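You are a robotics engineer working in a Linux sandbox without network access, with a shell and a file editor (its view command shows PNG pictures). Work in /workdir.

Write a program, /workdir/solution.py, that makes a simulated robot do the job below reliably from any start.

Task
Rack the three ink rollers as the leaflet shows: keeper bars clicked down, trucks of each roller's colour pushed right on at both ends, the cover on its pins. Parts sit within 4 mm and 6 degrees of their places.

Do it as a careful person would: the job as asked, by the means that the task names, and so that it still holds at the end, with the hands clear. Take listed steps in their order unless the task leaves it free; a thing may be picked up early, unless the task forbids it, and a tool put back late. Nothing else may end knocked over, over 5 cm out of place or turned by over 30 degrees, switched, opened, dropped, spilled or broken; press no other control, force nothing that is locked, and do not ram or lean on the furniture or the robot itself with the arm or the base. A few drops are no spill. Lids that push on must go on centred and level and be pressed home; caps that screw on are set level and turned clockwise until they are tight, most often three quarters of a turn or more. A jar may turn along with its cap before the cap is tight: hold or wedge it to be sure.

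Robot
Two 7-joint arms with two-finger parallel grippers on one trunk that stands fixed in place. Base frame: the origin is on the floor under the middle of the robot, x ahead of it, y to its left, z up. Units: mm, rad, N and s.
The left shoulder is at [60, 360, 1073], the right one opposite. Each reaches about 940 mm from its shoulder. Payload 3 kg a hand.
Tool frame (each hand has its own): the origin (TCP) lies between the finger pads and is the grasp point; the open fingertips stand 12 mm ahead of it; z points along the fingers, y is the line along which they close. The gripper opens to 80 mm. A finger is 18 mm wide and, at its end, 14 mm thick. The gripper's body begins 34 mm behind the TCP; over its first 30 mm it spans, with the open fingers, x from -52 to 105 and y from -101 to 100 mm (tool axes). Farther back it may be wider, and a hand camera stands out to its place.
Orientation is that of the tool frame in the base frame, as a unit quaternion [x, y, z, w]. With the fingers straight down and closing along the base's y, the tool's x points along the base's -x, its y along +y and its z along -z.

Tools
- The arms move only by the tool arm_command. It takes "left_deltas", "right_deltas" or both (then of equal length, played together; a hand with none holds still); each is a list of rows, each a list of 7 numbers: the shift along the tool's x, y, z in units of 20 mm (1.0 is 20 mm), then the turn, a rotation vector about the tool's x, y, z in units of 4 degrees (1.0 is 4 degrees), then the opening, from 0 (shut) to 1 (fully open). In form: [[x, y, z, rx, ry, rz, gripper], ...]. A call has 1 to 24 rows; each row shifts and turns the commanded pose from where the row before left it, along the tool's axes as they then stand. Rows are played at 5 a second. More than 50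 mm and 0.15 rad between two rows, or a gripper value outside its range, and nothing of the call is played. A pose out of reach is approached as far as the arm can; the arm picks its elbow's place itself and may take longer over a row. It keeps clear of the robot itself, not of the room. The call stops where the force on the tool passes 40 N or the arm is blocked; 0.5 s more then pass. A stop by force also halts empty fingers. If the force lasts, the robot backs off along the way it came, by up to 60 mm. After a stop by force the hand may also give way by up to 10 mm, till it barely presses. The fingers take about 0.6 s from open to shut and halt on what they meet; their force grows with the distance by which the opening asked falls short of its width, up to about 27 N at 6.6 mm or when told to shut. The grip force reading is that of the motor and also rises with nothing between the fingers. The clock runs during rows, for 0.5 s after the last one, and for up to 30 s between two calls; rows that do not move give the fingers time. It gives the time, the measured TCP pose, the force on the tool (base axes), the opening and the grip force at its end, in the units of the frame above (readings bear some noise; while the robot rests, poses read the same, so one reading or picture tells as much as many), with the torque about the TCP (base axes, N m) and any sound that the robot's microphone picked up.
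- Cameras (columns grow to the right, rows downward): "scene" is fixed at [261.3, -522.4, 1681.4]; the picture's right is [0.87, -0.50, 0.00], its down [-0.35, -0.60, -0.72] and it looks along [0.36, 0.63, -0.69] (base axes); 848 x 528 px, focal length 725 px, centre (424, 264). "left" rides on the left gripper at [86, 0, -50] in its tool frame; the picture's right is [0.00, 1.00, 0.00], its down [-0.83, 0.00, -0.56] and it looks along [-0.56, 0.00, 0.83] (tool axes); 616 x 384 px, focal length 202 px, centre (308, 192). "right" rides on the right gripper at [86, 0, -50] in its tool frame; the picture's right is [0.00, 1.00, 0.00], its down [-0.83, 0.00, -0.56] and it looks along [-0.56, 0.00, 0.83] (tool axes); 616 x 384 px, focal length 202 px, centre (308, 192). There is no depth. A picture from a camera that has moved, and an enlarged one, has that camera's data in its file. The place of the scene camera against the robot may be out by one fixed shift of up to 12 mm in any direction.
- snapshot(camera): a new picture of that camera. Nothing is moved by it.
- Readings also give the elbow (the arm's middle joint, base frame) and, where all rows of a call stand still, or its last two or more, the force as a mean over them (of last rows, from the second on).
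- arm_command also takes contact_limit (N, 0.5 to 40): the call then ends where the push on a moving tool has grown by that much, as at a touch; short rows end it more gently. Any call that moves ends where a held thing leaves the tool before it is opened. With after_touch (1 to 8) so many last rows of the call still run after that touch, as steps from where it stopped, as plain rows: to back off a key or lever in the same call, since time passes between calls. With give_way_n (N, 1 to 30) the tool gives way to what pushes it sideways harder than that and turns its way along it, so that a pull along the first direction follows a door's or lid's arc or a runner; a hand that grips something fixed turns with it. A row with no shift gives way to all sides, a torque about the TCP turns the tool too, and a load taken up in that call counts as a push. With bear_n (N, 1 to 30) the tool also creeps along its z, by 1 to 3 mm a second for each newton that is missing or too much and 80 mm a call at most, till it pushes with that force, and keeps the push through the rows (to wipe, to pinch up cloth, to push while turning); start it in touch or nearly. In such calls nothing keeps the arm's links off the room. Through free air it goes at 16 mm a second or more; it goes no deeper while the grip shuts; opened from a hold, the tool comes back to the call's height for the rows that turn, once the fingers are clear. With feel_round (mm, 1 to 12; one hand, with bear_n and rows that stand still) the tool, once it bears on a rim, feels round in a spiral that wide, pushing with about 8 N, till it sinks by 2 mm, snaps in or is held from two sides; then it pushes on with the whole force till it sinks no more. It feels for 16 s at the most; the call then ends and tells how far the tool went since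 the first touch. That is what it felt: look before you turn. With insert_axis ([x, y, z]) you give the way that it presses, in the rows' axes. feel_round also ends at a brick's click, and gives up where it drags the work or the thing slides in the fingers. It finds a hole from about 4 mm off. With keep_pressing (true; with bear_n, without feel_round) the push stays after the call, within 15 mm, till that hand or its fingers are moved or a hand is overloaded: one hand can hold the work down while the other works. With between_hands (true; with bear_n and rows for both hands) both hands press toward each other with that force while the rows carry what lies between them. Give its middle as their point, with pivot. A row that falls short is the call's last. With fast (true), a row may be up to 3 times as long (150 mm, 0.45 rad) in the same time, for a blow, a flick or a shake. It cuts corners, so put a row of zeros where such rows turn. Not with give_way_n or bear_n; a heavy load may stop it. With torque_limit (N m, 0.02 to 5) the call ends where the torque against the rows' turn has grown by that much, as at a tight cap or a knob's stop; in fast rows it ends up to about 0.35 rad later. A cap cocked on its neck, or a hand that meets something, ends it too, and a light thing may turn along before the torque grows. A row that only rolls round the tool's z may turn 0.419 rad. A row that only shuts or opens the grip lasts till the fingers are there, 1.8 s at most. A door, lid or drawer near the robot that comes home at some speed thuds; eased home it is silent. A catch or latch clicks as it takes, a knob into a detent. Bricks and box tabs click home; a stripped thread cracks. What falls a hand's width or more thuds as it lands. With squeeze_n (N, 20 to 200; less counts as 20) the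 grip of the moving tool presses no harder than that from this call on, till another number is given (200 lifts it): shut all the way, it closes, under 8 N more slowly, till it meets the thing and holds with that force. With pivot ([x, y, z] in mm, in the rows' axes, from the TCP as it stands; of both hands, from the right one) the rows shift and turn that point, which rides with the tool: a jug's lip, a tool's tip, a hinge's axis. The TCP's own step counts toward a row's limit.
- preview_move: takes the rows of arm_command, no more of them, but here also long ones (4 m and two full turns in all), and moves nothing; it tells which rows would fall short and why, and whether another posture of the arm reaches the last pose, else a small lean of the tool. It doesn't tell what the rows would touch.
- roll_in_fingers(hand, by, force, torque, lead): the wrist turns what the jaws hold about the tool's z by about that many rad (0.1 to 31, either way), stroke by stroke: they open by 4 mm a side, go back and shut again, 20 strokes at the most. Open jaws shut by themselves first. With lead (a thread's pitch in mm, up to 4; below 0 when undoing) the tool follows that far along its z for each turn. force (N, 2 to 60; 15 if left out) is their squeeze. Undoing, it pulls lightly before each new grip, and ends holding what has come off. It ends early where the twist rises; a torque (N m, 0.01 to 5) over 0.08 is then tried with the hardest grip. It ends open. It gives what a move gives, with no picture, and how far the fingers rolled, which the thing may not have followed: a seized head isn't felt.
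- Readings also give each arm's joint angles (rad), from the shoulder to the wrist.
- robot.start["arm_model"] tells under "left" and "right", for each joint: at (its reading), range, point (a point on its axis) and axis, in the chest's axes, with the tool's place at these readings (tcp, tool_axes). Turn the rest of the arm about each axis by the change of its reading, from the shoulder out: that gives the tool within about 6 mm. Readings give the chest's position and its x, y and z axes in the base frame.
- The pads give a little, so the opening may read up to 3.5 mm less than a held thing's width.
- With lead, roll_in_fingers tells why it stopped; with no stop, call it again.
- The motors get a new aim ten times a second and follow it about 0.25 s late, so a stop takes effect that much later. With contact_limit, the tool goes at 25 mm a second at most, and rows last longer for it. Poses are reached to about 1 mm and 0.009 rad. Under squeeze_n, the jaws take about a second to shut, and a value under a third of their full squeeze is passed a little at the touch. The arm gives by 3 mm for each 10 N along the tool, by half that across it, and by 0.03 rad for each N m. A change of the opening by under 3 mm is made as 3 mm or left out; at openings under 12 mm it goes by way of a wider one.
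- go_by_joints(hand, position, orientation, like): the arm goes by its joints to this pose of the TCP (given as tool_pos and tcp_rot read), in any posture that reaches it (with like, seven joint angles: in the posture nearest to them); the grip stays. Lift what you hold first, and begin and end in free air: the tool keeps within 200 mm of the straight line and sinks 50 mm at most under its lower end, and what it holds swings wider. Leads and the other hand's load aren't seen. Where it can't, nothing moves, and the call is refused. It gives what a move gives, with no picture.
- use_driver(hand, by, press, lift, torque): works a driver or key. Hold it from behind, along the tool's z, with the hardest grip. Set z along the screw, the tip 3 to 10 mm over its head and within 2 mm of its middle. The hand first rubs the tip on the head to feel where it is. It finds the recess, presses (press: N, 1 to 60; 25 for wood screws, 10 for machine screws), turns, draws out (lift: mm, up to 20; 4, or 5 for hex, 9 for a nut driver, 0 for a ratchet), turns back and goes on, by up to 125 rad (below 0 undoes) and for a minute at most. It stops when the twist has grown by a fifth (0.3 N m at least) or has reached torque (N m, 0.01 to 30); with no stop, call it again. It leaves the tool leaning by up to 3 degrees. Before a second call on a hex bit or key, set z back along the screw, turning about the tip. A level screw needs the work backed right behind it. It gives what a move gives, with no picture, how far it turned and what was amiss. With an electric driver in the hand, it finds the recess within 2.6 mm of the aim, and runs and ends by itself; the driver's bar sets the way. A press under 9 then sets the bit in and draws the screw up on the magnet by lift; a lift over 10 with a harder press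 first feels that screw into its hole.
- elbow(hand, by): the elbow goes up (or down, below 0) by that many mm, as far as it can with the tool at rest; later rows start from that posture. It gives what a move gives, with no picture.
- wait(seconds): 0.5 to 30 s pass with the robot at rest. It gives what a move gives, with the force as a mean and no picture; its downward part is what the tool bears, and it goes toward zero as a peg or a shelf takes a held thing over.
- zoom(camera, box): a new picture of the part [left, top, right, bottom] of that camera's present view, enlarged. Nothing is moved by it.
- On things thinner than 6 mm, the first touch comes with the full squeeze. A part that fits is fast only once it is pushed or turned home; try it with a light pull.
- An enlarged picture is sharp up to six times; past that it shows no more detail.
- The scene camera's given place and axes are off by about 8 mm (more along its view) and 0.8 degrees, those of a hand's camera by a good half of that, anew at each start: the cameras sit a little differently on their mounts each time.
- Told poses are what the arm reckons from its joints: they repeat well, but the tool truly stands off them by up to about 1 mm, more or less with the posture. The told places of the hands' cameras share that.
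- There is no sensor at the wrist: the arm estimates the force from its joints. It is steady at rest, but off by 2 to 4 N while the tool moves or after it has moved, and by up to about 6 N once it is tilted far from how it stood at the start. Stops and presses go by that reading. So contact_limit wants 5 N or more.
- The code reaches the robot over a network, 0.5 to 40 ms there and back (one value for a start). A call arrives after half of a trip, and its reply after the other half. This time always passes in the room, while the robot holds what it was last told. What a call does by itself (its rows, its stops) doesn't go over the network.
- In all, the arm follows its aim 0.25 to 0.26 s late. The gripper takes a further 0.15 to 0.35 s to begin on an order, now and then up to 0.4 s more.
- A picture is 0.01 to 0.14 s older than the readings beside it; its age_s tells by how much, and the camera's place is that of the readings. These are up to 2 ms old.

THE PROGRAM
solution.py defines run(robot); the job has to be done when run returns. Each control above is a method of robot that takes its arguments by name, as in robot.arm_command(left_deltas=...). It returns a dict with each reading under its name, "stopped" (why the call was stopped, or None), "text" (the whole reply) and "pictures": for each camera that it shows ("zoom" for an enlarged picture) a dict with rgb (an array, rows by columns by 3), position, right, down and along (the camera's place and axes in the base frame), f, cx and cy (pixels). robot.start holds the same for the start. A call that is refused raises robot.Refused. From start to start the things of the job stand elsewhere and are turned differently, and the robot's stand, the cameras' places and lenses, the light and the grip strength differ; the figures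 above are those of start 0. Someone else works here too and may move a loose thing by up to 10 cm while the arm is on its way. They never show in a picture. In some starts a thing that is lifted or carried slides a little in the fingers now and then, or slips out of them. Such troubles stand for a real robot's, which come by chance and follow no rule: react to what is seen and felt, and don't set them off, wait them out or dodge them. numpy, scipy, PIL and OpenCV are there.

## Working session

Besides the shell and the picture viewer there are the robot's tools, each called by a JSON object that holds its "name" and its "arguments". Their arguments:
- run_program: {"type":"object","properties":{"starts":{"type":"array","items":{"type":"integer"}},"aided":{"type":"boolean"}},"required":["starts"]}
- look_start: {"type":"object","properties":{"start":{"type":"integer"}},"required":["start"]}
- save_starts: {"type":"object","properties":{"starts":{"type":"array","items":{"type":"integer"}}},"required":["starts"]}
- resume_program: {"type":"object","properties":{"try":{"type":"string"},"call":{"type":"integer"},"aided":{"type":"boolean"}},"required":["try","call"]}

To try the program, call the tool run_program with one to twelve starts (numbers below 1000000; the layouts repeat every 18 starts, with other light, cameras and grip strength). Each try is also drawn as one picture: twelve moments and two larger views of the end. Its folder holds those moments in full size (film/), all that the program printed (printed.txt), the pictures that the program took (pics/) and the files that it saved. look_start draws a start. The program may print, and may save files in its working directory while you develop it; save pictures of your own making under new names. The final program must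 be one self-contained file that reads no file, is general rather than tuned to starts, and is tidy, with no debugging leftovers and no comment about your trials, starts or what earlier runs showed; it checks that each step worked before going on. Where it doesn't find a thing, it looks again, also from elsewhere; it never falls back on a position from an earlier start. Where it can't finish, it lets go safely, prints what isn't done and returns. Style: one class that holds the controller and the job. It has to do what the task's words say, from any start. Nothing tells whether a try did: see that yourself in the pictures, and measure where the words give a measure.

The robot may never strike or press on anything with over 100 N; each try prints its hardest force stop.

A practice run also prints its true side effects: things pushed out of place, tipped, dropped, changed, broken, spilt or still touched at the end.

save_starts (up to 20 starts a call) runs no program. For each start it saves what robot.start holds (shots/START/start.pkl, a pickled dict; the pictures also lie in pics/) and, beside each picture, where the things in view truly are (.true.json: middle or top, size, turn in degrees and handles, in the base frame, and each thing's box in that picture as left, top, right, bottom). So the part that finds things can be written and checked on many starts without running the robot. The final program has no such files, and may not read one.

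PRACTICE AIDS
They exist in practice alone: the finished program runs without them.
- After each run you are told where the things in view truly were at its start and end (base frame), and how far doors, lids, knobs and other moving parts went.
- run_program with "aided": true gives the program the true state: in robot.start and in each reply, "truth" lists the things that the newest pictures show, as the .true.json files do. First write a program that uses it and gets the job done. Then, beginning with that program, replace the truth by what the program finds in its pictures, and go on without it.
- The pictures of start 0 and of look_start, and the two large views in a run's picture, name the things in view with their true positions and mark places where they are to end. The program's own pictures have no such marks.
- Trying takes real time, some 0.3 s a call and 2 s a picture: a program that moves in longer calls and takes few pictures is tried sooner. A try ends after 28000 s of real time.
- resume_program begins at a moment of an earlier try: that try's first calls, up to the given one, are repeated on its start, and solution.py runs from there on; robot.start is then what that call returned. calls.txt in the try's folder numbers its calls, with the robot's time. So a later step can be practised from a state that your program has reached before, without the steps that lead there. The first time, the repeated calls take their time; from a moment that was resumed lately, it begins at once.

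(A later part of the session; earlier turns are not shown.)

```bash
cd /workdir; ls -la . src dev data | head -100; cat src/a_geom.py
```

```text
.:
total 44
drwxr-xr-x 10 agent agent 4096 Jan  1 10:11 .
drwxr-xr-x 22 root  root  4096 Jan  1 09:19 ..
drwxr-xr-x  2 agent agent 4096 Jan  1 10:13 data
drwxr-xr-x  2 agent agent 4096 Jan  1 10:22 dev
drwxr-xr-x  2 agent agent 4096 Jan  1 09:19 pics
drwxr-xr-x 32 agent agent 4096 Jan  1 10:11 runs
drwxr-xr-x 20 agent agent 4096 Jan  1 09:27 shots
-rw-r--r--  1 agent agent 3480 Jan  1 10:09 solution.py
drwxr-xr-x  2 agent agent 4096 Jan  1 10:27 src
drwxr-xr-x  3 agent agent 4096 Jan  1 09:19 start0
drwxr-xr-x  2 agent agent 4096 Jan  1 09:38 tmp

data:
total 174832
drwxr-xr-x  2 agent agent    4096 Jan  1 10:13 .
drwxr-xr-x 10 agent agent    4096 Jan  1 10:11 ..
-rw-r--r--  1 agent agent 9944696 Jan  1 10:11 18.pkl
-rw-r--r--  1 agent agent 9944570 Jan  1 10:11 19.pkl
-rw-r--r--  1 agent agent 9944570 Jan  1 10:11 20.pkl
-rw-r--r--  1 agent agent 9944824 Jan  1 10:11 21.pkl
-rw-r--r--  1 agent agent 9944696 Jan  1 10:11 22.pkl
-rw-r--r--  1 agent agent 9944824 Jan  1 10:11 23.pkl
-rw-r--r--  1 agent agent 9944824 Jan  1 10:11 24.pkl
-rw-r--r--  1 agent agent 9944696 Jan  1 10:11 25.pkl
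-rw-r--r--  1 agent agent 9944570 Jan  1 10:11 26.pkl
-rw-r--r--  1 agent agent 9944696 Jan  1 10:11 27.pkl
-rw-r--r--  1 agent agent 9944696 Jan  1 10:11 28.pkl
-rw-r--r--  1 agent agent 9944696 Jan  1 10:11 29.pkl
-rw-r--r--  1 agent agent 9944696 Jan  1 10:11 30.pkl
-rw-r--r--  1 agent agent 9944696 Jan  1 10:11 31.pkl
-rw-r--r--  1 agent agent 9944696 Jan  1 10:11 32.pkl
-rw-r--r--  1 agent agent 9944696 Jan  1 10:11 33.pkl
-rw-r--r--  1 agent agent 9944696 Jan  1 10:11 34.pkl
-rw-r--r--  1 agent agent 9944696 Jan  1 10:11 35.pkl
-rw-r--r--  1 agent agent    6073 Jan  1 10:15 cal.pkl

dev:
total 96
drwxr-xr-x  2 agent agent 4096 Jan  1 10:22 .
drwxr-xr-x 10 agent agent 4096 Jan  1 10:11 ..
-rw-r--r--  1 agent agent 3258 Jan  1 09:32 base.py
-rw-r--r--  1 agent agent 3441 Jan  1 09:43 base2.py
-rw-r--r--  1 agent agent 3480 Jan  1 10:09 collect.py
-rw-r--r--  1 agent agent  624 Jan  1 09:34 m1.py
-rw-r--r--  1 agent agent 2814 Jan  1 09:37 m2.py
-rw-r--r--  1 agent agent 1381 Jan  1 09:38 m3.py
-rw-r--r--  1 agent agent 1341 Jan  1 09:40 m4.py
-rw-r--r--  1 agent agent 1562 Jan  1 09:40 m5.py
-rw-r--r--  1 agent agent 2014 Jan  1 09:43 m6.py
-rw-r--r--  1 agent agent  938 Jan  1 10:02 m7.py
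-rw-r--r--  1 agent agent 1306 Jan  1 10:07 m8.py
-rw-r--r--  1 agent agent 7371 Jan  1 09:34 meas.py
-rw-r--r--  1 agent agent  729 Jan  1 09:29 mont.py
-rw-r--r--  1 agent agent 1151 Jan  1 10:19 off.py
-rw-r--r--  1 agent agent  331 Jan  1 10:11 showall.py
-rw-r--r--  1 agent agent  328 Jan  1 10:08 showdata.py
-rw-r--r--  1 agent agent 1007 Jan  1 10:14 t1.py
-rw-r--r--  1 agent agent  818 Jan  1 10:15 t2.py
-rw-r--r--  1 agent agent 1847 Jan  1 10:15 t3.py
-rw-r--r--  1 agent agent 1802 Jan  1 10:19 t4.py
-rw-r--r--  1 agent agent 1287 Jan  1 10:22 t5.py

src:
total 56
drwxr-xr-x  2 agent agent  4096 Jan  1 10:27 .
drwxr-xr-x 10 agent agent  4096 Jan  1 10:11 ..
-rw-r--r--  1 agent agent 11464 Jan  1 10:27 a_geom.py
-rw-r--r--  1 agent agent  9808 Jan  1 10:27 b_see.py
-rw-r--r--  1 agent agent 21767 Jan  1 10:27 c_class.py
"""Rack three ink rollers as the leaflet shows, with two arms and their hand cameras.

Poses are 4 x 4 matrices in the base frame. Lengths are in mm, angles in degrees.
Things are found by colour, measured by fitting their edges, and taken with a grasp
that is clear and in reach both where they lie and where they are to go.
"""
from functools import lru_cache
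from itertools import product
from types import SimpleNamespace as Record

import cv2
import numpy as np
from numpy.linalg import inv, norm
from scipy.ndimage import maximum_filter1d
from scipy.spatial.transform import Rotation


# ---------------------------------------------------------------- poses

def shift(x=0.0, y=0.0, z=0.0):
    pose = np.eye(4)
    pose[:3, 3] = x, y, z
    return pose


def turn(x=0.0, y=0.0, z=0.0):
    pose = np.eye(4)
    pose[:3, :3] = Rotation.from_rotvec(np.radians([x, y, z])).as_matrix()
    return pose


def carry(pose, points):
    return np.asarray(points, float) @ pose[:3, :3].T + pose[:3, 3]


def rotation_of(pose):
    return np.degrees(Rotation.from_matrix(pose[:3, :3]).as_rotvec())


def distance(a, b):
    return norm(a[:3, 3] - b[:3, 3])


def angle(a, b):
    return np.degrees(np.arccos(np.clip(np.dot(a, b) / norm(a) / norm(b), -1, 1)))


def blend(start, end, share):
    pose = start @ turn(*share * rotation_of(inv(start) @ end))
    pose[:3, 3] = (1 - share) * start[:3, 3] + share * end[:3, 3]
    return pose


def nudged(pose, change):
    """The pose shifted by the first three numbers, and turned about its own origin by the last three."""
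    moved = turn(*change[3:]) @ pose
    moved[:3, 3] = pose[:3, 3] + change[:3]
    return moved


def doubt(spread, axes=np.eye(4)):
    """How far a pose may be off along and about the axes of another, as six independent nudges."""
    return np.kron(np.eye(2), axes[:3, :3]) * spread


UP = np.array([0.0, 0.0, 1.0])
DOWN = turn(y=180)  # fingers down, camera on the robot's side
FLIP = turn(z=180)


# ---------------------------------------------------------------- shapes

def block(low, high):
    """A box, as (centre, half sizes, mask of the round axes)."""
    return np.add(high, low) / 2, np.abs(np.subtract(high, low)) / 2, np.zeros(3)


def rod(axis, centre, radius, length):
    along = np.eye(3)[axis]
    return np.array(centre, float), along * length / 2 + (1 - along) * radius, 1 - along


def line(start, end, step=6.0):
    """Samples of a straight edge, as rows of point and direction."""
    span = np.subtract(end, start, dtype=float)
    count = max(2, int(norm(span) / step))
    points = start + np.linspace(0, 1, count + 2)[1:-1, None] * span
    return np.hstack([points, np.tile(span / norm(span), (count, 1))])


def ring(axis, centre, radius, count=24):
    first, second = np.delete(np.eye(3), axis, 0)
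    phase = np.linspace(0, 2 * np.pi, count, endpoint=False)[:, None]
    return np.hstack([centre + radius * (first * np.cos(phase) + second * np.sin(phase)),
                      second * np.cos(phase) - first * np.sin(phase)])


def corners(solid):
    centre, half, round_axes = solid
    if round_axes.any():
        axis = round_axes.argmin()
        return np.vstack([ring(axis, centre + side * half * (1 - round_axes), half[axis - 1])[:, :3]
                          for side in (-1, 1)])
    return centre + half * np.array(list(product((-1, 1), repeat=3)))


def frame(solid, step):
    points = corners(solid)
    return [line(points[i], points[i | bit], step) for i in range(8) for bit in (1, 2, 4) if not i & bit]


def skin(solid, step):
    """Points that cover the surface of a solid's box."""
    centre, half, _ = solid
    grid = np.array(list(product(*(np.linspace(-1, 1, int(2 * h / step) + 2) for h in half))))
    return centre + half * grid[np.abs(grid).max(1) == 1]


def shape(solids, edges=(), painted=1, marks=None):
    """A rigid body. The first `painted` solids bear its colour; `marks` are pairs of points that look unlike."""
    centres, halves, rounds = map(np.array, zip(*solids))
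    points = np.vstack([corners(solid) for solid in solids])
    return Record(solids=solids, centres=centres, halves=halves, rounds=rounds, points=points, marks=marks,
                  radii=np.where(rounds.any(1), (halves * rounds).max(1), 1e4), size=norm(points, axis=1).max(),
                  edges=np.vstack([np.zeros((0, 6)), *edges]), painted=[corners(s) for s in solids[:painted]])


def outline(body, eye):
    """All edges of a body, with the contours that its rods show to this eye."""
    edges = [body.edges]
    for centre, half, round_axes in body.solids:
        if round_axes.any():
            along, radius = 1 - round_axes, (half * round_axes).max()
            away = (eye - centre) * round_axes
            if norm(away) > 2 * radius:
                lean = radius / norm(away)
                away /= norm(away)
                for side in (-1, 1):
                    middle = centre + radius * (lean * away + side * np.sqrt(1 - lean ** 2) * np.cross(along, away))
                    edges.append(line(middle - half * along, middle + half * along, np.sqrt(half @ along) / 1.5))
    return np.vstack(edges)


def hides(body, points, eye, margin):
    """Which of the points the body, grown by the margin, hides from the eye (all in its frame)."""
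    start = points[:, None] - body.centres
    ray = (eye - points)[:, None] + 1e-9
    one, other = (-body.halves - margin - start) / ray, (body.halves + margin - start) / ray
    enter, leave = np.minimum(one, other).max(2), np.maximum(one, other).min(2)
    a = (body.rounds * ray * ray).sum(2) + 1e-12
    b = (body.rounds * ray * start).sum(2)
    room = b * b - a * ((body.rounds * start * start).sum(2) - (body.radii + margin / 2) ** 2)
    root = np.sqrt(np.maximum(room, 0))
    enter, leave = np.maximum(enter, (-b - root) / a), np.minimum(leave, (-b + root) / a)
    return (np.maximum(enter, 0) < np.minimum(leave, 1)).any(1)


def gaps(body, points):
    """How far each of the points (in the body's frame) is outside the body."""
    offset = np.abs(points[:, None] - body.centres)
    flat = offset - body.halves
    radial = norm(offset * body.rounds, axis=2, keepdims=True) - body.radii[:, None]
    outside = np.concatenate([np.where(body.rounds > 0, -1e4, flat), radial], axis=2)
    return (norm(np.maximum(outside, 0), axis=2) + np.minimum(outside.max(2), 0)).min(1)


def pin(x, y, foot):
    """The solid and the edges of a locating pin."""
    return rod(2, (x, y, foot + 3), 3, 6), ring(2, (x, y, foot + 9), 1.5, 8)


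def rack_shape():
    solids, edges, pins = [block((-92, -90.5, 0), (92, 90.5, 12))], [], []
    profile = [(-92, 12), (-92, 66)]
    for x in (-56, 0, 56):
        profile += [(x - 7.25, 66), (x - 5.25, 63), (x - 5.25, 51), (x + 5.25, 51), (x + 5.25, 63), (x + 7.25, 66)]
    profile += [(92, 66), (92, 12)]
    for side in (-1, 1):
        inner, outer = 76.5 * side, 90.5 * side
        solids.append(block((-92, inner, 0), (92, outer, 51)))
        for low, high in ((-92, -61.25), (-50.75, -5.25), (5.25, 50.75), (61.25, 92)):
            solids += [block((low, inner, 0), (high, outer, 63)), block((low + 2, inner, 0), (high - 2, outer, 66))]
        edges += [line((a[0], y, a[1]), (b[0], y, b[1]), 5)
                  for y in (inner, outer) for a, b in zip(profile, profile[1:])]
        edges += [line((x, inner, z), (x, outer, z), 4) for x, z in profile[1:-1]]
        edges.append(line((92 * side, -76.5, 12), (92 * side, 76.5, 12), 10))
        pins += [pin(x, 83.5 * side, 66) for x in (-78, 78)]
    return shape(solids + [solid for solid, _ in pins], edges + [tip for _, tip in pins], len(solids))


def roller_shape():
    solids = [rod(1, (0, 0, 0), 13.9, 150)] + [rod(1, (0, y, 0), 4.9, 39) for y in (-94.5, 94.5)]
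    return shape(solids, [ring(1, (0, side * y, 0), radius, count)
                          for side in (-1, 1) for y, radius, count in ((74.9, 13.8, 40), (118, 3.4, 12))])


def truck_shape():
    return shape([rod(1, (0, 0, 0), 13.9, 13.8)], [ring(1, (0, y, 0), radius, count)
                                                   for y in (-6.9, 6.9) for radius, count in ((13.8, 48), (5.1, 20))])


def bar_shape():
    body, (post, tip) = block((-7, -88, 0), (7, 88, 12)), pin(0, 0, 12)
    holes = [ring(2, (0, y, z), 3.5, 16) for y in (-78, 78) for z in (0, 12)]
    on_post = np.array(list(product((0,), (-2, -1, 0, 1, 2), (15, 16.5, 18, 19.5))))
    beside = on_post + 9 * np.outer(np.sign(on_post[:, 1] + 0.5), (0, 1, 0))
    return shape([body, post], frame(body, 8) + holes + [tip, ring(2, (0, 0, 12), 3, 10)], 1, (on_post, beside))


def cover_shape():
    plate = block((-80, -95, 0), (80, 95, 3))
    rim = corners(plate)[[1, 3, 7, 5, 1]] - 1.5 * UP
    edges = [line(a, b, 5) for a, b in zip(rim, rim[1:])]
    border = np.vstack(edges)[:, :3]
    edges += [ring(2, (0, y, 3), 4, 16) for y in (-83.5, 83.5)] + [ring(2, (0, 0, z), 13.8, 32) for z in (16, 28)]
    return shape([rod(2, (0, 0, 22), 13.8, 12), rod(2, (0, 0, 9.5), 9, 13), plate], edges, 2,
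                 (0.95 * border, 1.05 * border))


def board_shape():
    plate = block((-155, -390, -12), (155, 390, 0))
    rim = corners(plate)[[1, 3, 7, 5, 1]]
    rails = [block((x - 2.75, -350, 0), (x + 2.75, -200, 4)) for x in (62, 88.4, 115, 141.3)]
    rails += [block((x - 8, 184, 0), (x + 8, 364, 22)) for x in (-90, 90)]
    rails += [block((-120, y - 5, 0), (10, y + 5, 8)) for y in (-335, -225)]
    return shape([plate] + rails, [line(a, b, 12) for a, b in zip(rim, rim[1:])])


def leaflet_shape():
    """The page, with x up along it from its lower edge and z toward the reader."""
    page = block((0, -210, -3), (300, 210, 0))
    rim = corners(page)[[1, 3, 7, 5, 1]]
    return shape([page], [line(a, b, 12) for a, b in zip(rim, rim[1:])])


SHAPES = {"rack": rack_shape(), "roller": roller_shape(), "truck": truck_shape(), "bar": bar_shape(),
          "cover": cover_shape(), "board": board_shape(), "leaflet": leaflet_shape()}


def finger_solids(gap):
    return [block((-width, side * (gap / 2 + inner), back), (width, side * (gap / 2 + outer), front))
            for side in (-1, 1)
            for width, inner, outer, back, front in ((9, 0, 14.3, -6, 10.5), (10, 7, 21, -15, -6),
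                                                     (10.5, 11, 27, -34, -15))]


PALM = block((-22, -101, -112), (22, 101, -34))


def hand_shape(gap):
    """The fingers and the palm as the hand's own camera sees them."""
    edges = [((8.7, 1.5, 9.97), (8.7, 8, 9.97)), ((8.98, 9.35, 7), (8.98, 9.35, -6)),
             ((8.98, 14.28, 7), (8.98, 14.28, -6)), ((9.11, 9, -5.84), (9.11, 13.5, -5.84)),
             ((9, 7.96, -5.84), (-7, 7.96, -5.84)), ((-7.8, 1.5, -5.8), (-7.8, 7, -5.8))]
    return shape(finger_solids(gap) + [PALM],
                 [line(*(np.add(edge, (0, gap / 2, 0)) * (1, side, 1)), 1.0) for edge in edges for side in (-1, 1)])


@lru_cache
def hand_skin(gap):
    """Points all over the hand, and the room that each of them wants."""
    fingers = np.vstack([skin(solid, 4) for solid in finger_solids(gap)])
    body = np.vstack([skin(PALM, 8), skin(block((-53, -25, -86), (-22, 25, -45)), 8),
                      skin(block((76, -15, -88), (112, 15, -50)), 8), skin(block((22, -6, -102), (76, 6, -72)), 8),
                      skin(block((-46, -46, -260), (46, 46, -112)), 23)])
    return np.vstack([fingers, body]), np.r_[np.full(len(fingers), 1.0), np.full(len(body), 4.0)]
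```

```bash
cd /workdir; cat src/b_see.py
```

```text
# ---------------------------------------------------------------- pictures

MOUNT = shift(86.2, 0, -50.4) @ turn(z=90) @ turn(x=-34.2)  # a hand camera in its tool's frame
DRAWS = np.random.default_rng(0).normal(size=(1500, 6)) * np.linspace(0, 1.2, 1500)[:, None] ** 0.25


def make_view(picture, hand, tool, gap):
    rgb = np.asarray(picture["rgb"], np.float32)
    return Record(hand=hand, tool=tool, gap=gap, fingers=Record(body=hand_shape(gap), pose=tool), rgb=rgb, f=picture["f"],
                  centre=np.array([picture["cx"], picture["cy"]]) - 0.5, limits=np.array(rgb.shape[1::-1]),
                  tones=cv2.GaussianBlur(16 * np.sqrt(rgb + 4), (0, 0), 0.8))


def pixels(view, points):
    """Where points, given in the camera's frame, are in the picture."""
    return view.centre + view.f * points[:, :2] / np.maximum(points[:, 2:], 1.0)


def sample(image, spots):
    spots = spots.astype(np.float32)
    return cv2.remap(image, spots[..., 0], spots[..., 1], cv2.INTER_LINEAR, borderMode=cv2.BORDER_REPLICATE)


def edge_profiles(view, spots, normals, reach):
    """The contrast across each expected edge, at offsets of half a pixel out to the reach."""
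    offsets = np.arange(-reach - 0.5, reach + 0.6, 0.5)
    across = spots[:, None] + offsets[:, None] * normals[:, None]
    along = (normals[:, ::-1] * (-1, 1))[:, None]
    tones = sum(sample(view.tones, across + step * along) for step in (-2, 0, 2)) / 3
    return offsets[1:-1], norm(tones[:, 2:] - tones[:, :-2], axis=2)


def nearest_edges(offsets, contrast, width):
    """The offset and the weight of the likeliest edge in each profile."""
    middle = contrast[:, 1:-1]
    peaks = (middle >= contrast[:, :-2]) & (middle > contrast[:, 2:]) & (middle > 2.0)
    merit = peaks * np.minimum(middle, 12) * np.exp(-0.5 * (offsets[1:-1] / width[:, None]) ** 2)
    rows, best = np.arange(len(merit)), merit.argmax(1) + 1
    before, peak, after = (contrast[rows, best + step] for step in (-1, 0, 1))
    found = offsets[best] + 0.25 * (before - after) / np.minimum(before - 2 * peak + after, -1e-6)
    seen = merit.max(1) > 0.01
    return np.where(seen, found, 0), seen * np.minimum(peak, 12) / 12


# Mean and scatter of log(R / G), log(B / G) and log(G), all taken against the board's grey.
PAINTS = {"grey": ((0, 0, -0.05), (0.025, 0.03, 0.3)), "wood": ((0.23, -0.23, -0.4), (0.05, 0.07, 0.4)),
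          "rail": ((0.14, -0.08, -0.45), (0.04, 0.05, 0.3)), "green": ((-0.08, -0.04, -0.2), (0.03, 0.03, 0.25)),
          "pale": ((0.06, -0.06, 0.35), (0.03, 0.05, 0.2)), "black": ((0.07, 0.04, -0.8), (0.035, 0.04, 0.45)),
          "red": ((0.95, -0.04, -0.6), (0.2, 0.1, 0.5)), "blue": ((-0.34, 0.49, -0.3), (0.1, 0.1, 0.4)),
          "brass": ((0.23, -0.76, 0.05), (0.06, 0.12, 0.3)), "glare": ((0.02, 0.07, 0.25), (0.04, 0.06, 0.25))}
INKS = ("black", "red", "blue")


def paint_map(view, grey):
    """For each pixel, the name of the nearest paint."""
    red, green, blue = np.log((cv2.GaussianBlur(view.rgb, (0, 0), 1.3) + 4) / (grey + 4)).transpose(2, 0, 1)
    tint = np.dstack([red - green, blue - green, green])
    misfit = [(((tint - mean) / scatter) ** 2).sum(2) / 2 + np.log(scatter).sum() for mean, scatter in PAINTS.values()]
    return np.array(list(PAINTS))[np.argmin(misfit, 0)]


def fill(size, outlines):
    """A mask of the convex hulls of these sets of pixels."""
    mask = np.zeros(size, np.uint8)
    for spots in outlines:
        cv2.fillConvexPoly(mask, cv2.convexHull(np.rint(8 * np.clip(spots, -5000, 5000)).astype(np.int32)), 1, shift=3)
    return mask


def best_match(evidence, outlines, rim):
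    """How well a silhouette matches the evidence (up to 1.5) at its best place, and the shift to there."""
    corner = np.vstack(outlines).min(0) - rim - 1
    inside = fill(np.ceil(np.vstack(outlines).max(0) - corner + rim + 2).astype(int)[::-1],
                  [spots - corner for spots in outlines])
    around = cv2.dilate(inside, np.ones((2 * rim + 1,) * 2)) - inside
    template = (inside / inside.sum() - 0.5 * around / around.sum()).astype(np.float32)
    _, score, _, place = cv2.minMaxLoc(cv2.filter2D(evidence, -1, template, borderType=cv2.BORDER_CONSTANT))
    return score, place - np.array(template.shape[::-1]) // 2 - corner


def headings(rest, first, last, step):
    return [turn(z=yaw) @ rest for yaw in range(first, last, step)]


# The ways a thing can rest on a level top. One pose of each group is tried against its edges.
RESTS = {"rack": [headings(np.eye(4), -88, 90, 4)],
         "roller": [headings(shift(z=14), 0, 180, 4)],
         "truck": [headings(shift(z=14), yaw, yaw + 30, 10) for yaw in range(0, 180, 30)] + [[shift(z=7) @ turn(x=90)]],
         "bar": [headings(rest, 0, 180, 3) for rest in (np.eye(4), shift(-6, 0, 7) @ turn(y=90),
                                                        shift(6, 0, 7) @ turn(y=-90))],
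         "cover": [[turn(z=yaw)] for yaw in range(0, 180, 10)]}
PARTS = [("roller", ink) for ink in INKS] + [("cover", "black"), ("bar", "brass")] + [("truck", ink) for ink in INKS]


def make_thing(kind, colour, pose, state="loose"):
    return Record(kind=kind, colour=colour, pose=pose, state=state, body=SHAPES[kind], seen=-1, measured=None)


BENCH = 750.0  # a bench's usual height, where the search for the rack begins
SPREADS = {"rack": (6, 6, 20, 0.3, 0.3, 3), "roller": (2.5, 2.5, 3, 1, 1, 2), "truck": (1.2, 1.2, 1, 2, 2, 10),
           "bar": (2, 2, 1, 0.5, 0.5, 1.5), "cover": (2, 2, 3, 0.5, 0.5, 4)}


# ---------------------------------------------------------------- grasps

TIP = 12.0  # how far the fingertips stand ahead of the tool's origin
ACROSS = turn(z=-90) @ DOWN  # closing along a thing's x, with the camera toward its +y


def grasp(pose, opening, width, cost, final):
    """A tool pose in a thing's frame. With a `final` one, the thing can go straight to its seat."""
    return Record(pose=pose, opening=opening, width=width, cost=cost, final=final)


def truck_grasps():
    """Over the rim, with the fingers kept back from the face that leads, or over the two faces."""
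    grasps = [grasp(shift(z=4.5) @ DOWN, 26, 14, 8, False)]
    for pitch, side in product((0, 8, 16, 24, 36, 50, 65, 80, 90), (1, -1)):
        depth, tilt = min(4.5 + pitch / 10, 6), np.radians(pitch)
        offset = 9 * np.cos(tilt) + (TIP - depth) * np.sin(tilt) - 4.8
        pose = shift(y=side * offset) @ ACROSS @ turn(y=-side * pitch) @ shift(z=-depth)
        grasps.append(grasp(pose, 38, 27.6, pitch / 5, side > 0 and pitch < 30))
    return grasps


def bar_grasps():
    """By the pin, closing along the bar, with the fingers' nearest corner just off the bar's top."""
    grasps = []
    for pitch in (0, 6, -6, 12, -12, 20, -20, 65, -65, 72, -72, 80, -80, 90, -90):
        tilt = np.radians(abs(pitch))
        aside = 4 * np.sin(tilt) + 8 * np.cos(tilt) ** 6
        pose = shift(np.sign(pitch) * aside * (1 if abs(pitch) < 45 else -1), 0, 12.3) @ DOWN @ turn(y=pitch)
        grasps.append(grasp(pose @ shift(9 * np.sign(pitch), 0, -TIP), 22, 6, np.sin(2 * tilt) * 8, abs(pitch) < 45))
    return grasps


GRASPS = {"truck": truck_grasps(), "bar": bar_grasps(),
          "roller": [grasp(ACROSS @ turn(y=pitch) @ shift(z=-depth), 44, 27.8, depth + abs(pitch), True)
                     for pitch in (0, 12, -12, 25, -25) for depth in (0, 3)],
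          "cover": [grasp(shift(z=20) @ turn(z=yaw) @ ACROSS @ turn(y=pitch), 48, 27.2, yaw / 10 + abs(pitch), True)
                    for pitch in (0, 12, -12) for yaw in (0, 90)]}
# How far a thing may sit off its grasp, along and about the tool's axes.
PLAY = {"truck": (2, 0.3, 2, 0.5, 4, 0.7), "roller": (2, 0.3, 2, 0.5, 2, 0.5),
        "bar": (1.5, 0.3, 1.5, 1, 4, 2), "cover": (1.5, 0.3, 2, 1, 2, 4)}
# How far before its seat a thing is lined up, and how far short of it a stop still means that it is on.
ENTRY = {"roller": (26, 2.5), "bar": (10.5, 3.5), "truck": (30, 20), "cover": (10.5, 3)}


def twins(thing):
    """The poses in which the thing looks the same as it does now."""
    spins = [0]
    if thing.kind in ("roller", "truck"):
        spins = (0, 8, -8, 16, -16, 25, -25) if abs(thing.pose[2, 1]) < 0.7 else range(0, 360, 15)
    return [thing.pose @ turn(y=spin) @ flip for spin in spins for flip in (np.eye(4), FLIP)]


def lean(pose):
    """The turn that takes straight down to the tool's z."""
    axis = np.cross(-UP, pose[:3, 2])
    return axis / (norm(axis) + 1e-9) * angle(-UP, pose[:3, 2])


def backed(pose, length):
    """The tool pose drawn back as steeply as it can go in the plane of its fingers."""
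    way = UP - pose[2, 1] * pose[:3, 1]
    return shift(*way / norm(way) * length) @ pose


def steps(start, end, step):
    count = max(distance(start, end) / step, norm(rotation_of(inv(start) @ end)) / min(8, step), 1)
    return [blend(start, end, share) for share in np.linspace(0, 1, int(np.ceil(count)) + 1)[1:]]


def cube(centre, half):
    return centre + np.array(half) * np.array(list(product((-1, 1), repeat=3)))


def around(pose, reach, step):
    """Poses shifted about this one on a level grid, the nearest first."""
    grid = product(*(range(-r, r + 1, step) for r in reach))
    return [shift(*pose[:3, :3] @ (x, y, 0)) @ pose for x, y in sorted(grid, key=norm)]


# ---------------------------------------------------------------- the job

HANDS = ("left", "right")
PARK = {"left": shift(380, 450, BENCH + 280) @ DOWN, "right": shift(380, -450, BENCH + 280) @ DOWN}
LOOKOUTS = ((520, 180), (500, 0), (520, 380), (400, 150), (640, 200))
# Places to look down on, in the board's frame: first the board itself, then the table round it.
SWEEP = ((10, 270), (60, 0), (20, -250), (110, -200), (-80, -120), (-240, -250), (-240, 0), (-240, 250),
         (0, 460), (190, 340), (0, -460), (190, -340))
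```

```bash
cd /workdir; cat src/c_class.py
```

```text
class RollerJob:
    """The controller of both arms, and the job that it does with them."""

    def __init__(self, robot):
        self.robot, self.reading = robot, robot.start
        self.aim = {hand: self.tool(hand) for hand in HANDS}
        self.opening = dict.fromkeys(HANDS, 80.0)
        self.mount = dict.fromkeys(HANDS, MOUNT)
        self.grey = {}
        model = robot.start["arm_model"]
        self.shoulder = {hand: np.add(robot.start["chest position"], model[hand]["point"][0]) for hand in HANDS}
        self.mid_roll = {hand: np.degrees(np.mean(model[hand]["range"][6])) for hand in HANDS}
        self.things, self.rack, self.board, self.held = [], None, None, None
        self.clues, self.sounds, self.epoch = [], [], 0

    # ------------------------------------------------------------ moving

    def tool(self, hand):
        pose = shift(*self.reading[hand + "_tool_pos"])
        pose[:3, :3] = Rotation.from_quat(self.reading[hand + "_tcp_rot"]).as_matrix()
        return pose

    def gap(self, hand):
        return self.reading[hand + "_finger_gap"]

    def rows(self, hand, poses):
        moves = [inv(last) @ pose for last, pose in zip([self.aim[hand]] + poses, poses)]
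        return [[*map(float, move[:3, 3] / 20), *map(float, rotation_of(move) / 4), self.opening[hand] / 80]
                for move in moves]

    def play(self, hand, poses, **options):
        """Take the hand through these poses, one a row. Returns why it stopped early, if it did."""
        stop = None
        while poses and not stop:
            batch, poses = poses[:24], poses[24:]
            self.reading = self.robot.arm_command(**{hand + "_deltas": self.rows(hand, batch)}, **options)
            self.sounds.append(str(self.reading.get("heard") or ""))
            stop = self.reading["stopped"]
            self.aim[hand] = self.tool(hand) if stop else batch[-1]
        held = self.held
        if held and held.hand == hand:
            held.pose = self.tool(hand) @ held.grip
            if abs(self.gap(hand) - held.width + 1) > 3:
                self.lose(held)
                raise RuntimeError(f"the {held.kind} slipped out of the fingers")
        return stop

    def follow(self, hand, poses):
        """Move through free air, and come to rest at the last pose."""
        stop = self.play(hand, poses + poses[-1:])
        if not stop and distance(self.tool(hand), poses[-1]) > 2.5:
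            self.correct(hand, poses[-1], 1.0)
        if stop or distance(self.tool(hand), poses[-1]) > 5:
            self.aim[hand] = self.tool(hand)
            raise RuntimeError(f"the {hand} hand didn't get where it was sent ({stop or 'out of reach'})")

    def correct(self, hand, pose, gain):
        now = self.tool(hand)
        error = np.r_[pose[:3, 3] - now[:3, 3], rotation_of(pose @ inv(now))]
        return self.play(hand, steps(self.aim[hand], nudged(self.aim[hand], gain * error), 20) + [
            nudged(self.aim[hand], gain * error)])

    def line_up(self, hand, pose, span=20.0):
        """Go straight to the pose, and trim until points this far out along the tool's y are true."""
        self.follow(hand, steps(self.aim[hand], pose, 12))
        ends = [(0, span, 0), (0, -span, 0)]
        for trial in range(7):
            if norm(carry(self.tool(hand), ends) - carry(pose, ends), axis=1).max() < 0.45 + 0.06 * trial:
                break
            self.correct(hand, pose, 0.7)

    def push(self, hand, way, length, limit, step):
        """Go straight on in steps of this size, till the way is done or the push has grown by the limit."""
        return self.play(hand, steps(self.aim[hand], shift(*way * length) @ self.aim[hand], step), contact_limit=limit)

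    def set_fingers(self, hand, opening):
        self.opening[hand] = opening
        self.play(hand, [self.aim[hand]] * 3)

    def wrist(self, hand, pose):
        """The middle of the wrist when the tool is at this pose."""
        flange = carry(pose, (0, 0, -207))
        inward = self.shoulder[hand] - flange
        inward -= (inward @ pose[:3, 2]) * pose[:3, 2]
        return flange + 88 * inward / norm(inward)

    def heading(self, hand, pose):
        """The tool's turn about the vertical, counted as the last joint winds, and how far that is off its middle."""
        upright = inv(turn(*lean(pose))) @ pose
        outward = pose[:3, 3] - self.shoulder[hand]
        middle = np.degrees(np.arctan2(outward[1], outward[0])) + self.mid_roll[hand]
        off = (np.degrees(np.arctan2(-upright[1, 0], -upright[0, 0])) - middle + 180) % 360 - 180
        return middle + off, off

    def strain(self, hand, pose):
        """A cost for the arm's being at this pose, which is infinite out of reach."""
        stretch, tilt = norm(self.wrist(hand, pose) - self.shoulder[hand]), angle(-UP, pose[:3, 2])
        if not 230 < stretch < 700 or tilt > 47 or abs(self.heading(hand, pose)[1]) > 155 - tilt / 3:
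            return np.inf
        return tilt / 4 + max(0.0, stretch - 670) / 5

    def raised(self, pose):
        """The pose, lifted to where the hand and its load pass over everything."""
        base = self.rack.pose[2, 3] if self.rack else BENCH
        return shift(z=max(0.0, base + 140 + angle(-UP, pose[:3, 2]) - pose[2, 3])) @ pose

    def route(self, hand, start, end, step):
        """Up, across with the wrist turning the way that its joint allows, and down."""
        if distance(start, end) < 25 and norm(rotation_of(inv(start) @ end)) < 15:
            return steps(start, end, step)
        high_start, high_end = self.raised(start), self.raised(end)
        ends = np.array([np.r_[pose[:3, 3], lean(pose), self.heading(hand, pose)[0]] for pose in (high_start, high_end)])
        change = ends[1] - ends[0]
        count = int(max(norm(change[:3]), 5.5 * (norm(change[3:6]) + abs(change[6]))) / step) + 1
        across = [shift(*v[:3]) @ turn(*v[3:6]) @ turn(z=v[6]) @ DOWN for v in np.linspace(*ends, count + 1)[1:]]
        return steps(start, high_start, step) + across + steps(high_end, end, step)

    def travel(self, hand, pose):
        """Bring the hand to the pose, with the other one out of its way."""
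        other = HANDS[hand == "left"]
        if distance(self.aim[other], PARK[other]) > 20:
            self.park(other)
        self.follow(hand, self.route(hand, self.aim[hand], pose, 30 if self.held else 44))

    def park(self, hand):
        self.follow(hand, self.route(hand, self.aim[hand], PARK[hand], 44))

    def reaches(self, hand, poses):
        """Whether the robot itself finds all the way through these poses in reach."""
        path = [self.aim[hand]]
        for pose in poses:
            legs = self.route(hand, path[-1], pose, 44)
            path += [legs[i] for i in np.unique(np.linspace(0, len(legs) - 1, 7).round().astype(int))[1:]] or legs
        try:
            return "every row is in reach" in self.robot.preview_move(
                **{hand + "_deltas": self.rows(hand, path[1:])})["text"]
        except self.robot.Refused:
            return False

    # ------------------------------------------------------------ measuring

    def look(self, hand, points=None):
        """A picture by the hand's camera, enlarged on these points."""
        tool, box = self.tool(hand), np.array([[0, 0], [616, 384]])
        if points is not None:
            lens = self.robot.start["pictures"][hand]
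            spots = pixels(Record(f=lens["f"], centre=np.array([lens["cx"], lens["cy"]])),
                           carry(inv(tool @ self.mount[hand]), points))
            box = np.array([np.clip(spots.min(0), 0, box[1] - 60), np.clip(spots.max(0), 60, box[1])])
        picture = self.robot.zoom(camera=hand, box=[int(round(edge)) for edge in box.ravel()])["pictures"]["zoom"]
        return make_view(picture, hand, tool, self.gap(hand))

    def camera(self, view):
        return view.tool @ self.mount[view.hand]

    def project(self, view, points):
        return pixels(view, carry(inv(self.camera(view)), points))

    def cast(self, view, spot, height):
        """The point at this height that a pixel shows."""
        camera = self.camera(view)
        ray = camera[:3, :3] @ np.r_[(spot - view.centre) / view.f, 1]
        return camera[:3, 3] + ray * (height - camera[2, 3]) / min(ray[2], -0.05)

    def hidden(self, view, points, thing=None):
        """Which of the points are out of the picture, or behind something other than the thing."""
        camera, spots = self.camera(view), self.project(view, points)
        out = (carry(inv(camera), points)[:, 2] < 10) | (spots < 3).any(1) | (spots > view.limits - 4).any(1)
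        for other in [view.fingers] + [t for t in self.things if t.kind != "cover" and t is not thing]:
            back, margin = inv(other.pose), 1.2 if other is view.fingers else -0.8
            out[~out] = hides(other.body, carry(back, points[~out]), carry(back, camera[:3, 3]), margin)
        return out

    def trace(self, view, thing, pose):
        """The thing's edges in the picture, and how far they move as the thing or the camera does."""
        camera, edges = self.camera(view), thing.body.edges
        if thing is not view.fingers:
            eye = carry(inv(pose), camera[:3, 3])
            edges = outline(thing.body, eye)
            edges = edges[~hides(thing.body, edges[:, :3], eye, -0.35) | (thing.kind == "cover") & (edges[:, 2] < 4)]
            edges = edges[~self.hidden(view, carry(pose, edges[:, :3]), thing)]
        relative, back = inv(camera) @ pose, camera[:3, :3].T
        points = carry(relative, edges[:, :3])
        planes = np.cross(points, edges[:, 3:] @ relative[:3, :3].T)
        planes /= norm(planes[:, :2], axis=1, keepdims=True) + 1e-9
        slopes = view.f * planes / points[:, 2:]
        levers = np.radians(np.cross(points - relative[:3, 3], slopes))
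        return Record(view=view, spots=pixels(view, points), normals=planes[:, :2],
                      by_thing=np.hstack([slopes @ back, levers @ back]) * (thing is not view.fingers),
                      by_camera=-np.hstack([slopes, np.radians(np.cross(points, slopes))]))

    def fit(self, sights, pose, unsure, play=(0,) * 6, rounds=(1, 0.5, 0.25)):
        """Fit a pose to (view, thing) pairs. Returns it with the share of its edges that are seen there.

        `unsure` is the doubt about the pose, and `play` how far the camera may be off on its mount.
        Random draws find the neighbourhood in the given rounds, then least squares settle it.
        """
        hand, free = sights[0][0].hand, np.r_[unsure.any(0), play] > 0
        mount, change, share = self.mount[hand], np.zeros(12), 0.0
        for index, size in enumerate((*rounds, 0.4, 0.25, 0.12, 0.06, 0.03)):
            now = nudged(pose, unsure @ change[:6])
            traces = [self.trace(view, thing, view.tool if thing is view.fingers else now) for view, thing in sights]
            traces = [t for t in traces if len(t.spots)]
            if sum(len(t.spots) for t in traces) < 12:
                return pose, 0.0
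            slopes = np.vstack([np.hstack([t.by_thing @ unsure, t.by_camera * play]) for t in traces])
            widths = norm(slopes, axis=1) * size
            reach = int(min(2.5 * np.median(widths), 120)) + 4
            profiles = [edge_profiles(t.view, t.spots, t.normals, reach) for t in traces]
            offsets, contrast = profiles[0][0], np.vstack([profile for _, profile in profiles])
            if index < len(rounds):
                merit = maximum_filter1d(np.sqrt(np.clip(contrast - 1.5, 0, 9)), 2 * int(np.median(widths) / 3) + 1)
                draws = size * np.hstack([DRAWS, DRAWS]) * free
                cells = np.clip(np.rint(2 * (slopes @ draws.T + reach)).astype(int), 0, 4 * reach)
                votes = np.take_along_axis(merit, cells, 1).mean(0)
                change += draws[(votes - 0.01 * ((change + draws) ** 2).sum(1)).argmax()]
            else:
                width = np.clip(widths / 2, 1.5, None)
                found, weight = nearest_edges(offsets, contrast, width)
                step = np.zeros(12)
                for _ in range(4):
                    trust = weight / (1 + (2.5 * (found - slopes @ step) / width) ** 2)
                    step = np.linalg.solve(slopes.T * trust @ slopes + np.eye(12), slopes.T * trust @ found - change)
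                change += step
                share = np.mean((weight > 0) & (np.abs(found - slopes @ step) < np.clip(0.25 * np.median(
                    [norm(t.by_camera[:, :3], axis=1).mean() for t in traces]), 1.0, 2.0)))
            self.mount[hand] = mount @ nudged(np.eye(4), change[6:] * play)
        return nudged(pose, unsure @ change[:6]), share

    def best_fit(self, sights, starts, unsure, enough):
        """The best fit from several starting poses."""
        best = starts[0], 0.0
        for start in starts:
            best = max(best, self.fit(sights, start, unsure), key=lambda result: result[1])
            if best[1] > enough:
                break
        return best

    # ------------------------------------------------------------ finding

    def silhouette(self, view, pose, point_sets):
        return [self.project(view, carry(pose, points)) for points in point_sets]

    def ground(self, point):
        """The height of the board or, beside it, of the table."""
        x, y, _ = carry(inv(self.board.pose), point)
        return self.board.pose[2, 3] - (0 if abs(x) < 155 and abs(y) < 390 else 12)

    def tops(self, view, spot, kind):
        """The heights that something seen at this pixel may rest on."""
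        if self.board is None:
            return [BENCH, BENCH - 40, BENCH + 40]
        base = self.board.pose[2, 3]
        on_rack = [base + height for height in (12, 45, 70)
                   if np.abs(carry(inv(self.rack.pose), self.cast(view, spot, base + height + 10))[:2]).max() < 100]
        on_rails = [base + 7.5] if kind in ("roller", "cover") else []
        return [self.ground(self.cast(view, spot, base + 10))] + on_rails + on_rack

    def marked(self, view, thing, pose):
        """How plainly (0 to 1) the thing's marks show at this pose."""
        if thing.body.marks is None:
            return 1.0
        first, second = (carry(pose, points) for points in thing.body.marks)
        seen = ~self.hidden(view, first, thing) & ~self.hidden(view, second, thing)
        if seen.sum() < 4:
            return 0.7
        first, second = (sample(view.tones, self.project(view, points[seen])[None])[0] for points in (first, second))
        return min(1.0, np.median(norm(first - second, axis=1)) / 9)

    def guesses(self, view, thing, evidence, blob, top):
        """For each group of resting poses on this top, the one whose silhouette best matches the patch."""
        rows, columns = np.nonzero(blob)
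        spot, middle = np.array([columns.mean(), rows.mean()]), np.vstack(thing.body.painted).mean(0)

        def resting(rest, pixel):
            centre = carry(rest, middle)
            return shift(*self.cast(view, pixel, top + centre[2]) - centre) @ rest

        rough = resting(RESTS[thing.kind][0][0], spot)
        depth = (inv(self.camera(view)) @ rough)[2, 3]
        if not 30 < depth < 700 or len(rows) < 0.25 * fill(
                blob.shape, self.silhouette(view, rough, thing.body.painted)).sum():
            return []
        zoom, margin = min(1.0, depth / view.f), 25 * view.f / depth
        low = np.maximum([columns.min() - margin, rows.min() - margin], 0).astype(int)
        window = cv2.resize(evidence[low[1]:int(rows.max() + margin), low[0]:int(columns.max() + margin)],
                            None, fx=zoom, fy=zoom, interpolation=cv2.INTER_AREA)

        def match(rest):
            outlines = self.silhouette(view, resting(rest, spot), thing.body.painted)
            score, offset = best_match(window, [(spots - low + 0.5) * zoom - 0.5 for spots in outlines], 3)
            return score, resting(rest, spot + offset / zoom)

        return [max(map(match, group), key=lambda guess: guess[0]) for group in RESTS[thing.kind]]

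    def identify(self, view, thing, evidence, blob):
        """The pose of the thing that best explains a patch of its colour, if any does."""
        best, best_merit = None, 0.0
        for rank, top in enumerate(self.tops(view, np.argwhere(blob).mean(0)[::-1], thing.kind)):
            guesses = self.guesses(view, thing, evidence, blob, top)
            for score, pose in guesses:
                if score > max(0.7, max(score for score, _ in guesses) - 0.25):
                    unsure, sight = doubt(SPREADS[thing.kind]), pose[:3, 3] - self.camera(view)[:3, 3]
                    unsure[:3, 2] = sight / sight[2] * unsure[2, 2]
                    pose, share = self.fit([(view, thing)], pose, unsure)
                    share *= self.marked(view, thing, pose)
                    merit = share + score / 2 - 0.03 * rank
                    if share > (0.6 if thing.kind in ("rack", "cover") else 0.42) and merit > best_merit:
                        best, best_merit = pose, merit
        return best

    def find(self, view, parts):
        """Add to the known things all others of these kinds and colours that the picture shows whole."""
        paints, size = paint_map(view, self.grey[view.hand]), view.rgb.shape[:2]

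        def covered(pose, point_sets):
            return cv2.dilate(fill(size, self.silhouette(view, pose, point_sets)), np.ones((5, 5))) > 0

        unseen = covered(view.tool, [corners(solid) for solid in finger_solids(view.gap)])
        for other in self.things:
            if other.kind not in ("rack", "board") and (carry(inv(self.camera(view)) @ other.pose,
                                                              other.body.points)[:, 2] > 0).any():
                unseen |= covered(other.pose, other.body.painted)
        found = []
        for kind, colour in parts:
            tried = np.zeros(size, bool)
            while True:
                patches = ((paints == colour) & ~unseen & ~tried).astype(np.uint8)
                count, labels, stats, _ = cv2.connectedComponentsWithStats(
                    cv2.morphologyEx(patches, cv2.MORPH_OPEN, np.ones((3, 3))))
                if count < 2 or stats[1:, 4].max() < 60:
                    break
                blob, thing = labels == 1 + stats[1:, 4].argmax(), make_thing(kind, colour, None)
                if not (blob[[0, -1]].any() or blob[:, [0, -1]].any()):
                    evidence = np.where(unseen, 0, np.where(paints == colour, 1, -1)).astype(np.float32)
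                    thing.pose = self.identify(view, thing, evidence, blob)
                if thing.pose is not None:
                    thing.seen = self.epoch
                    found.append(thing)
                    self.things.append(thing)
                    unseen |= covered(thing.pose, thing.body.painted)
                if not (unseen & blob).any():
                    tried |= blob
        return found

    def forget(self, thing):
        self.things = [other for other in self.things if other is not thing]

    def lose(self, thing):
        """Note that the thing is no longer where it was thought to be."""
        self.forget(thing)
        self.clues.insert(0, thing.pose[:3, 3])
        self.held = None if self.held is thing else self.held

    def overlook(self, hand, point, yaw, height):
        """A pose from which the hand's camera looks down on the point, from as near above it as the arm reaches."""
        pose = shift(point[0], point[1], self.rack.pose[2, 3] + height) @ turn(z=yaw) @ DOWN
        inward = (self.shoulder[hand] - point) * (1, 1, 0)
        poses = [shift(*inward / norm(inward) * back) @ pose @ turn(z=twist)
                 for twist in (0, 30, -30, 60, -60) for back in range(0, 400, 20)]
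        return next(pose for pose in poses if self.strain(hand, pose) < 3)

    def survey(self, hand, point, yaw=0.0):
        """Look down on the point, and find anew all the loose parts round it."""
        self.opening[hand] = 80.0
        self.travel(hand, self.overlook(hand, point, yaw, 240))
        view = self.look(hand, cube(np.r_[point[:2], self.board.pose[2, 3] + 10], (165, 165, 20)))
        for thing in list(self.things):
            if thing.state == "loose":
                points = carry(thing.pose, np.vstack(thing.body.painted))
                spots = self.project(view, points)
                if (spots > 8).all() and (spots < view.limits - 8).all() and self.hidden(view, points, thing).mean() < 0.6:
                    self.forget(thing)
        self.find(view, [part for part in PARTS if self.wanted(*part)])

    def wanted(self, kind, colour):
        placed = sum((t.kind, t.colour, t.state) == (kind, colour, "placed") for t in self.things)
        return placed < (2 if kind in ("bar", "truck") else 1)

    def loose(self, kind, colour):
        return [t for t in self.things if (t.kind, t.colour, t.state) == (kind, colour, "loose")]

    def nearer_hand(self, point):
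        return "left" if point[1] > 0 else "right"

    def search(self, kind, colour):
        """Look for a part where things were last lost, then all over the board and round it, from several sides."""
        places = self.clues[:2] + list(carry(self.board.pose, [(x, y, 0) for x, y in SWEEP]))
        for yaw, point in [(yaw, point) for point in places[:len(self.clues[:2])] for yaw in (0, 90, -90)] + [
                (yaw, point) for yaw in (0, 80) for point in places[len(self.clues[:2]):]]:
            hand = self.nearer_hand(point)
            self.survey(hand, point, yaw if hand == "right" else -yaw)
            if self.loose(kind, colour):
                return True
        return False
```

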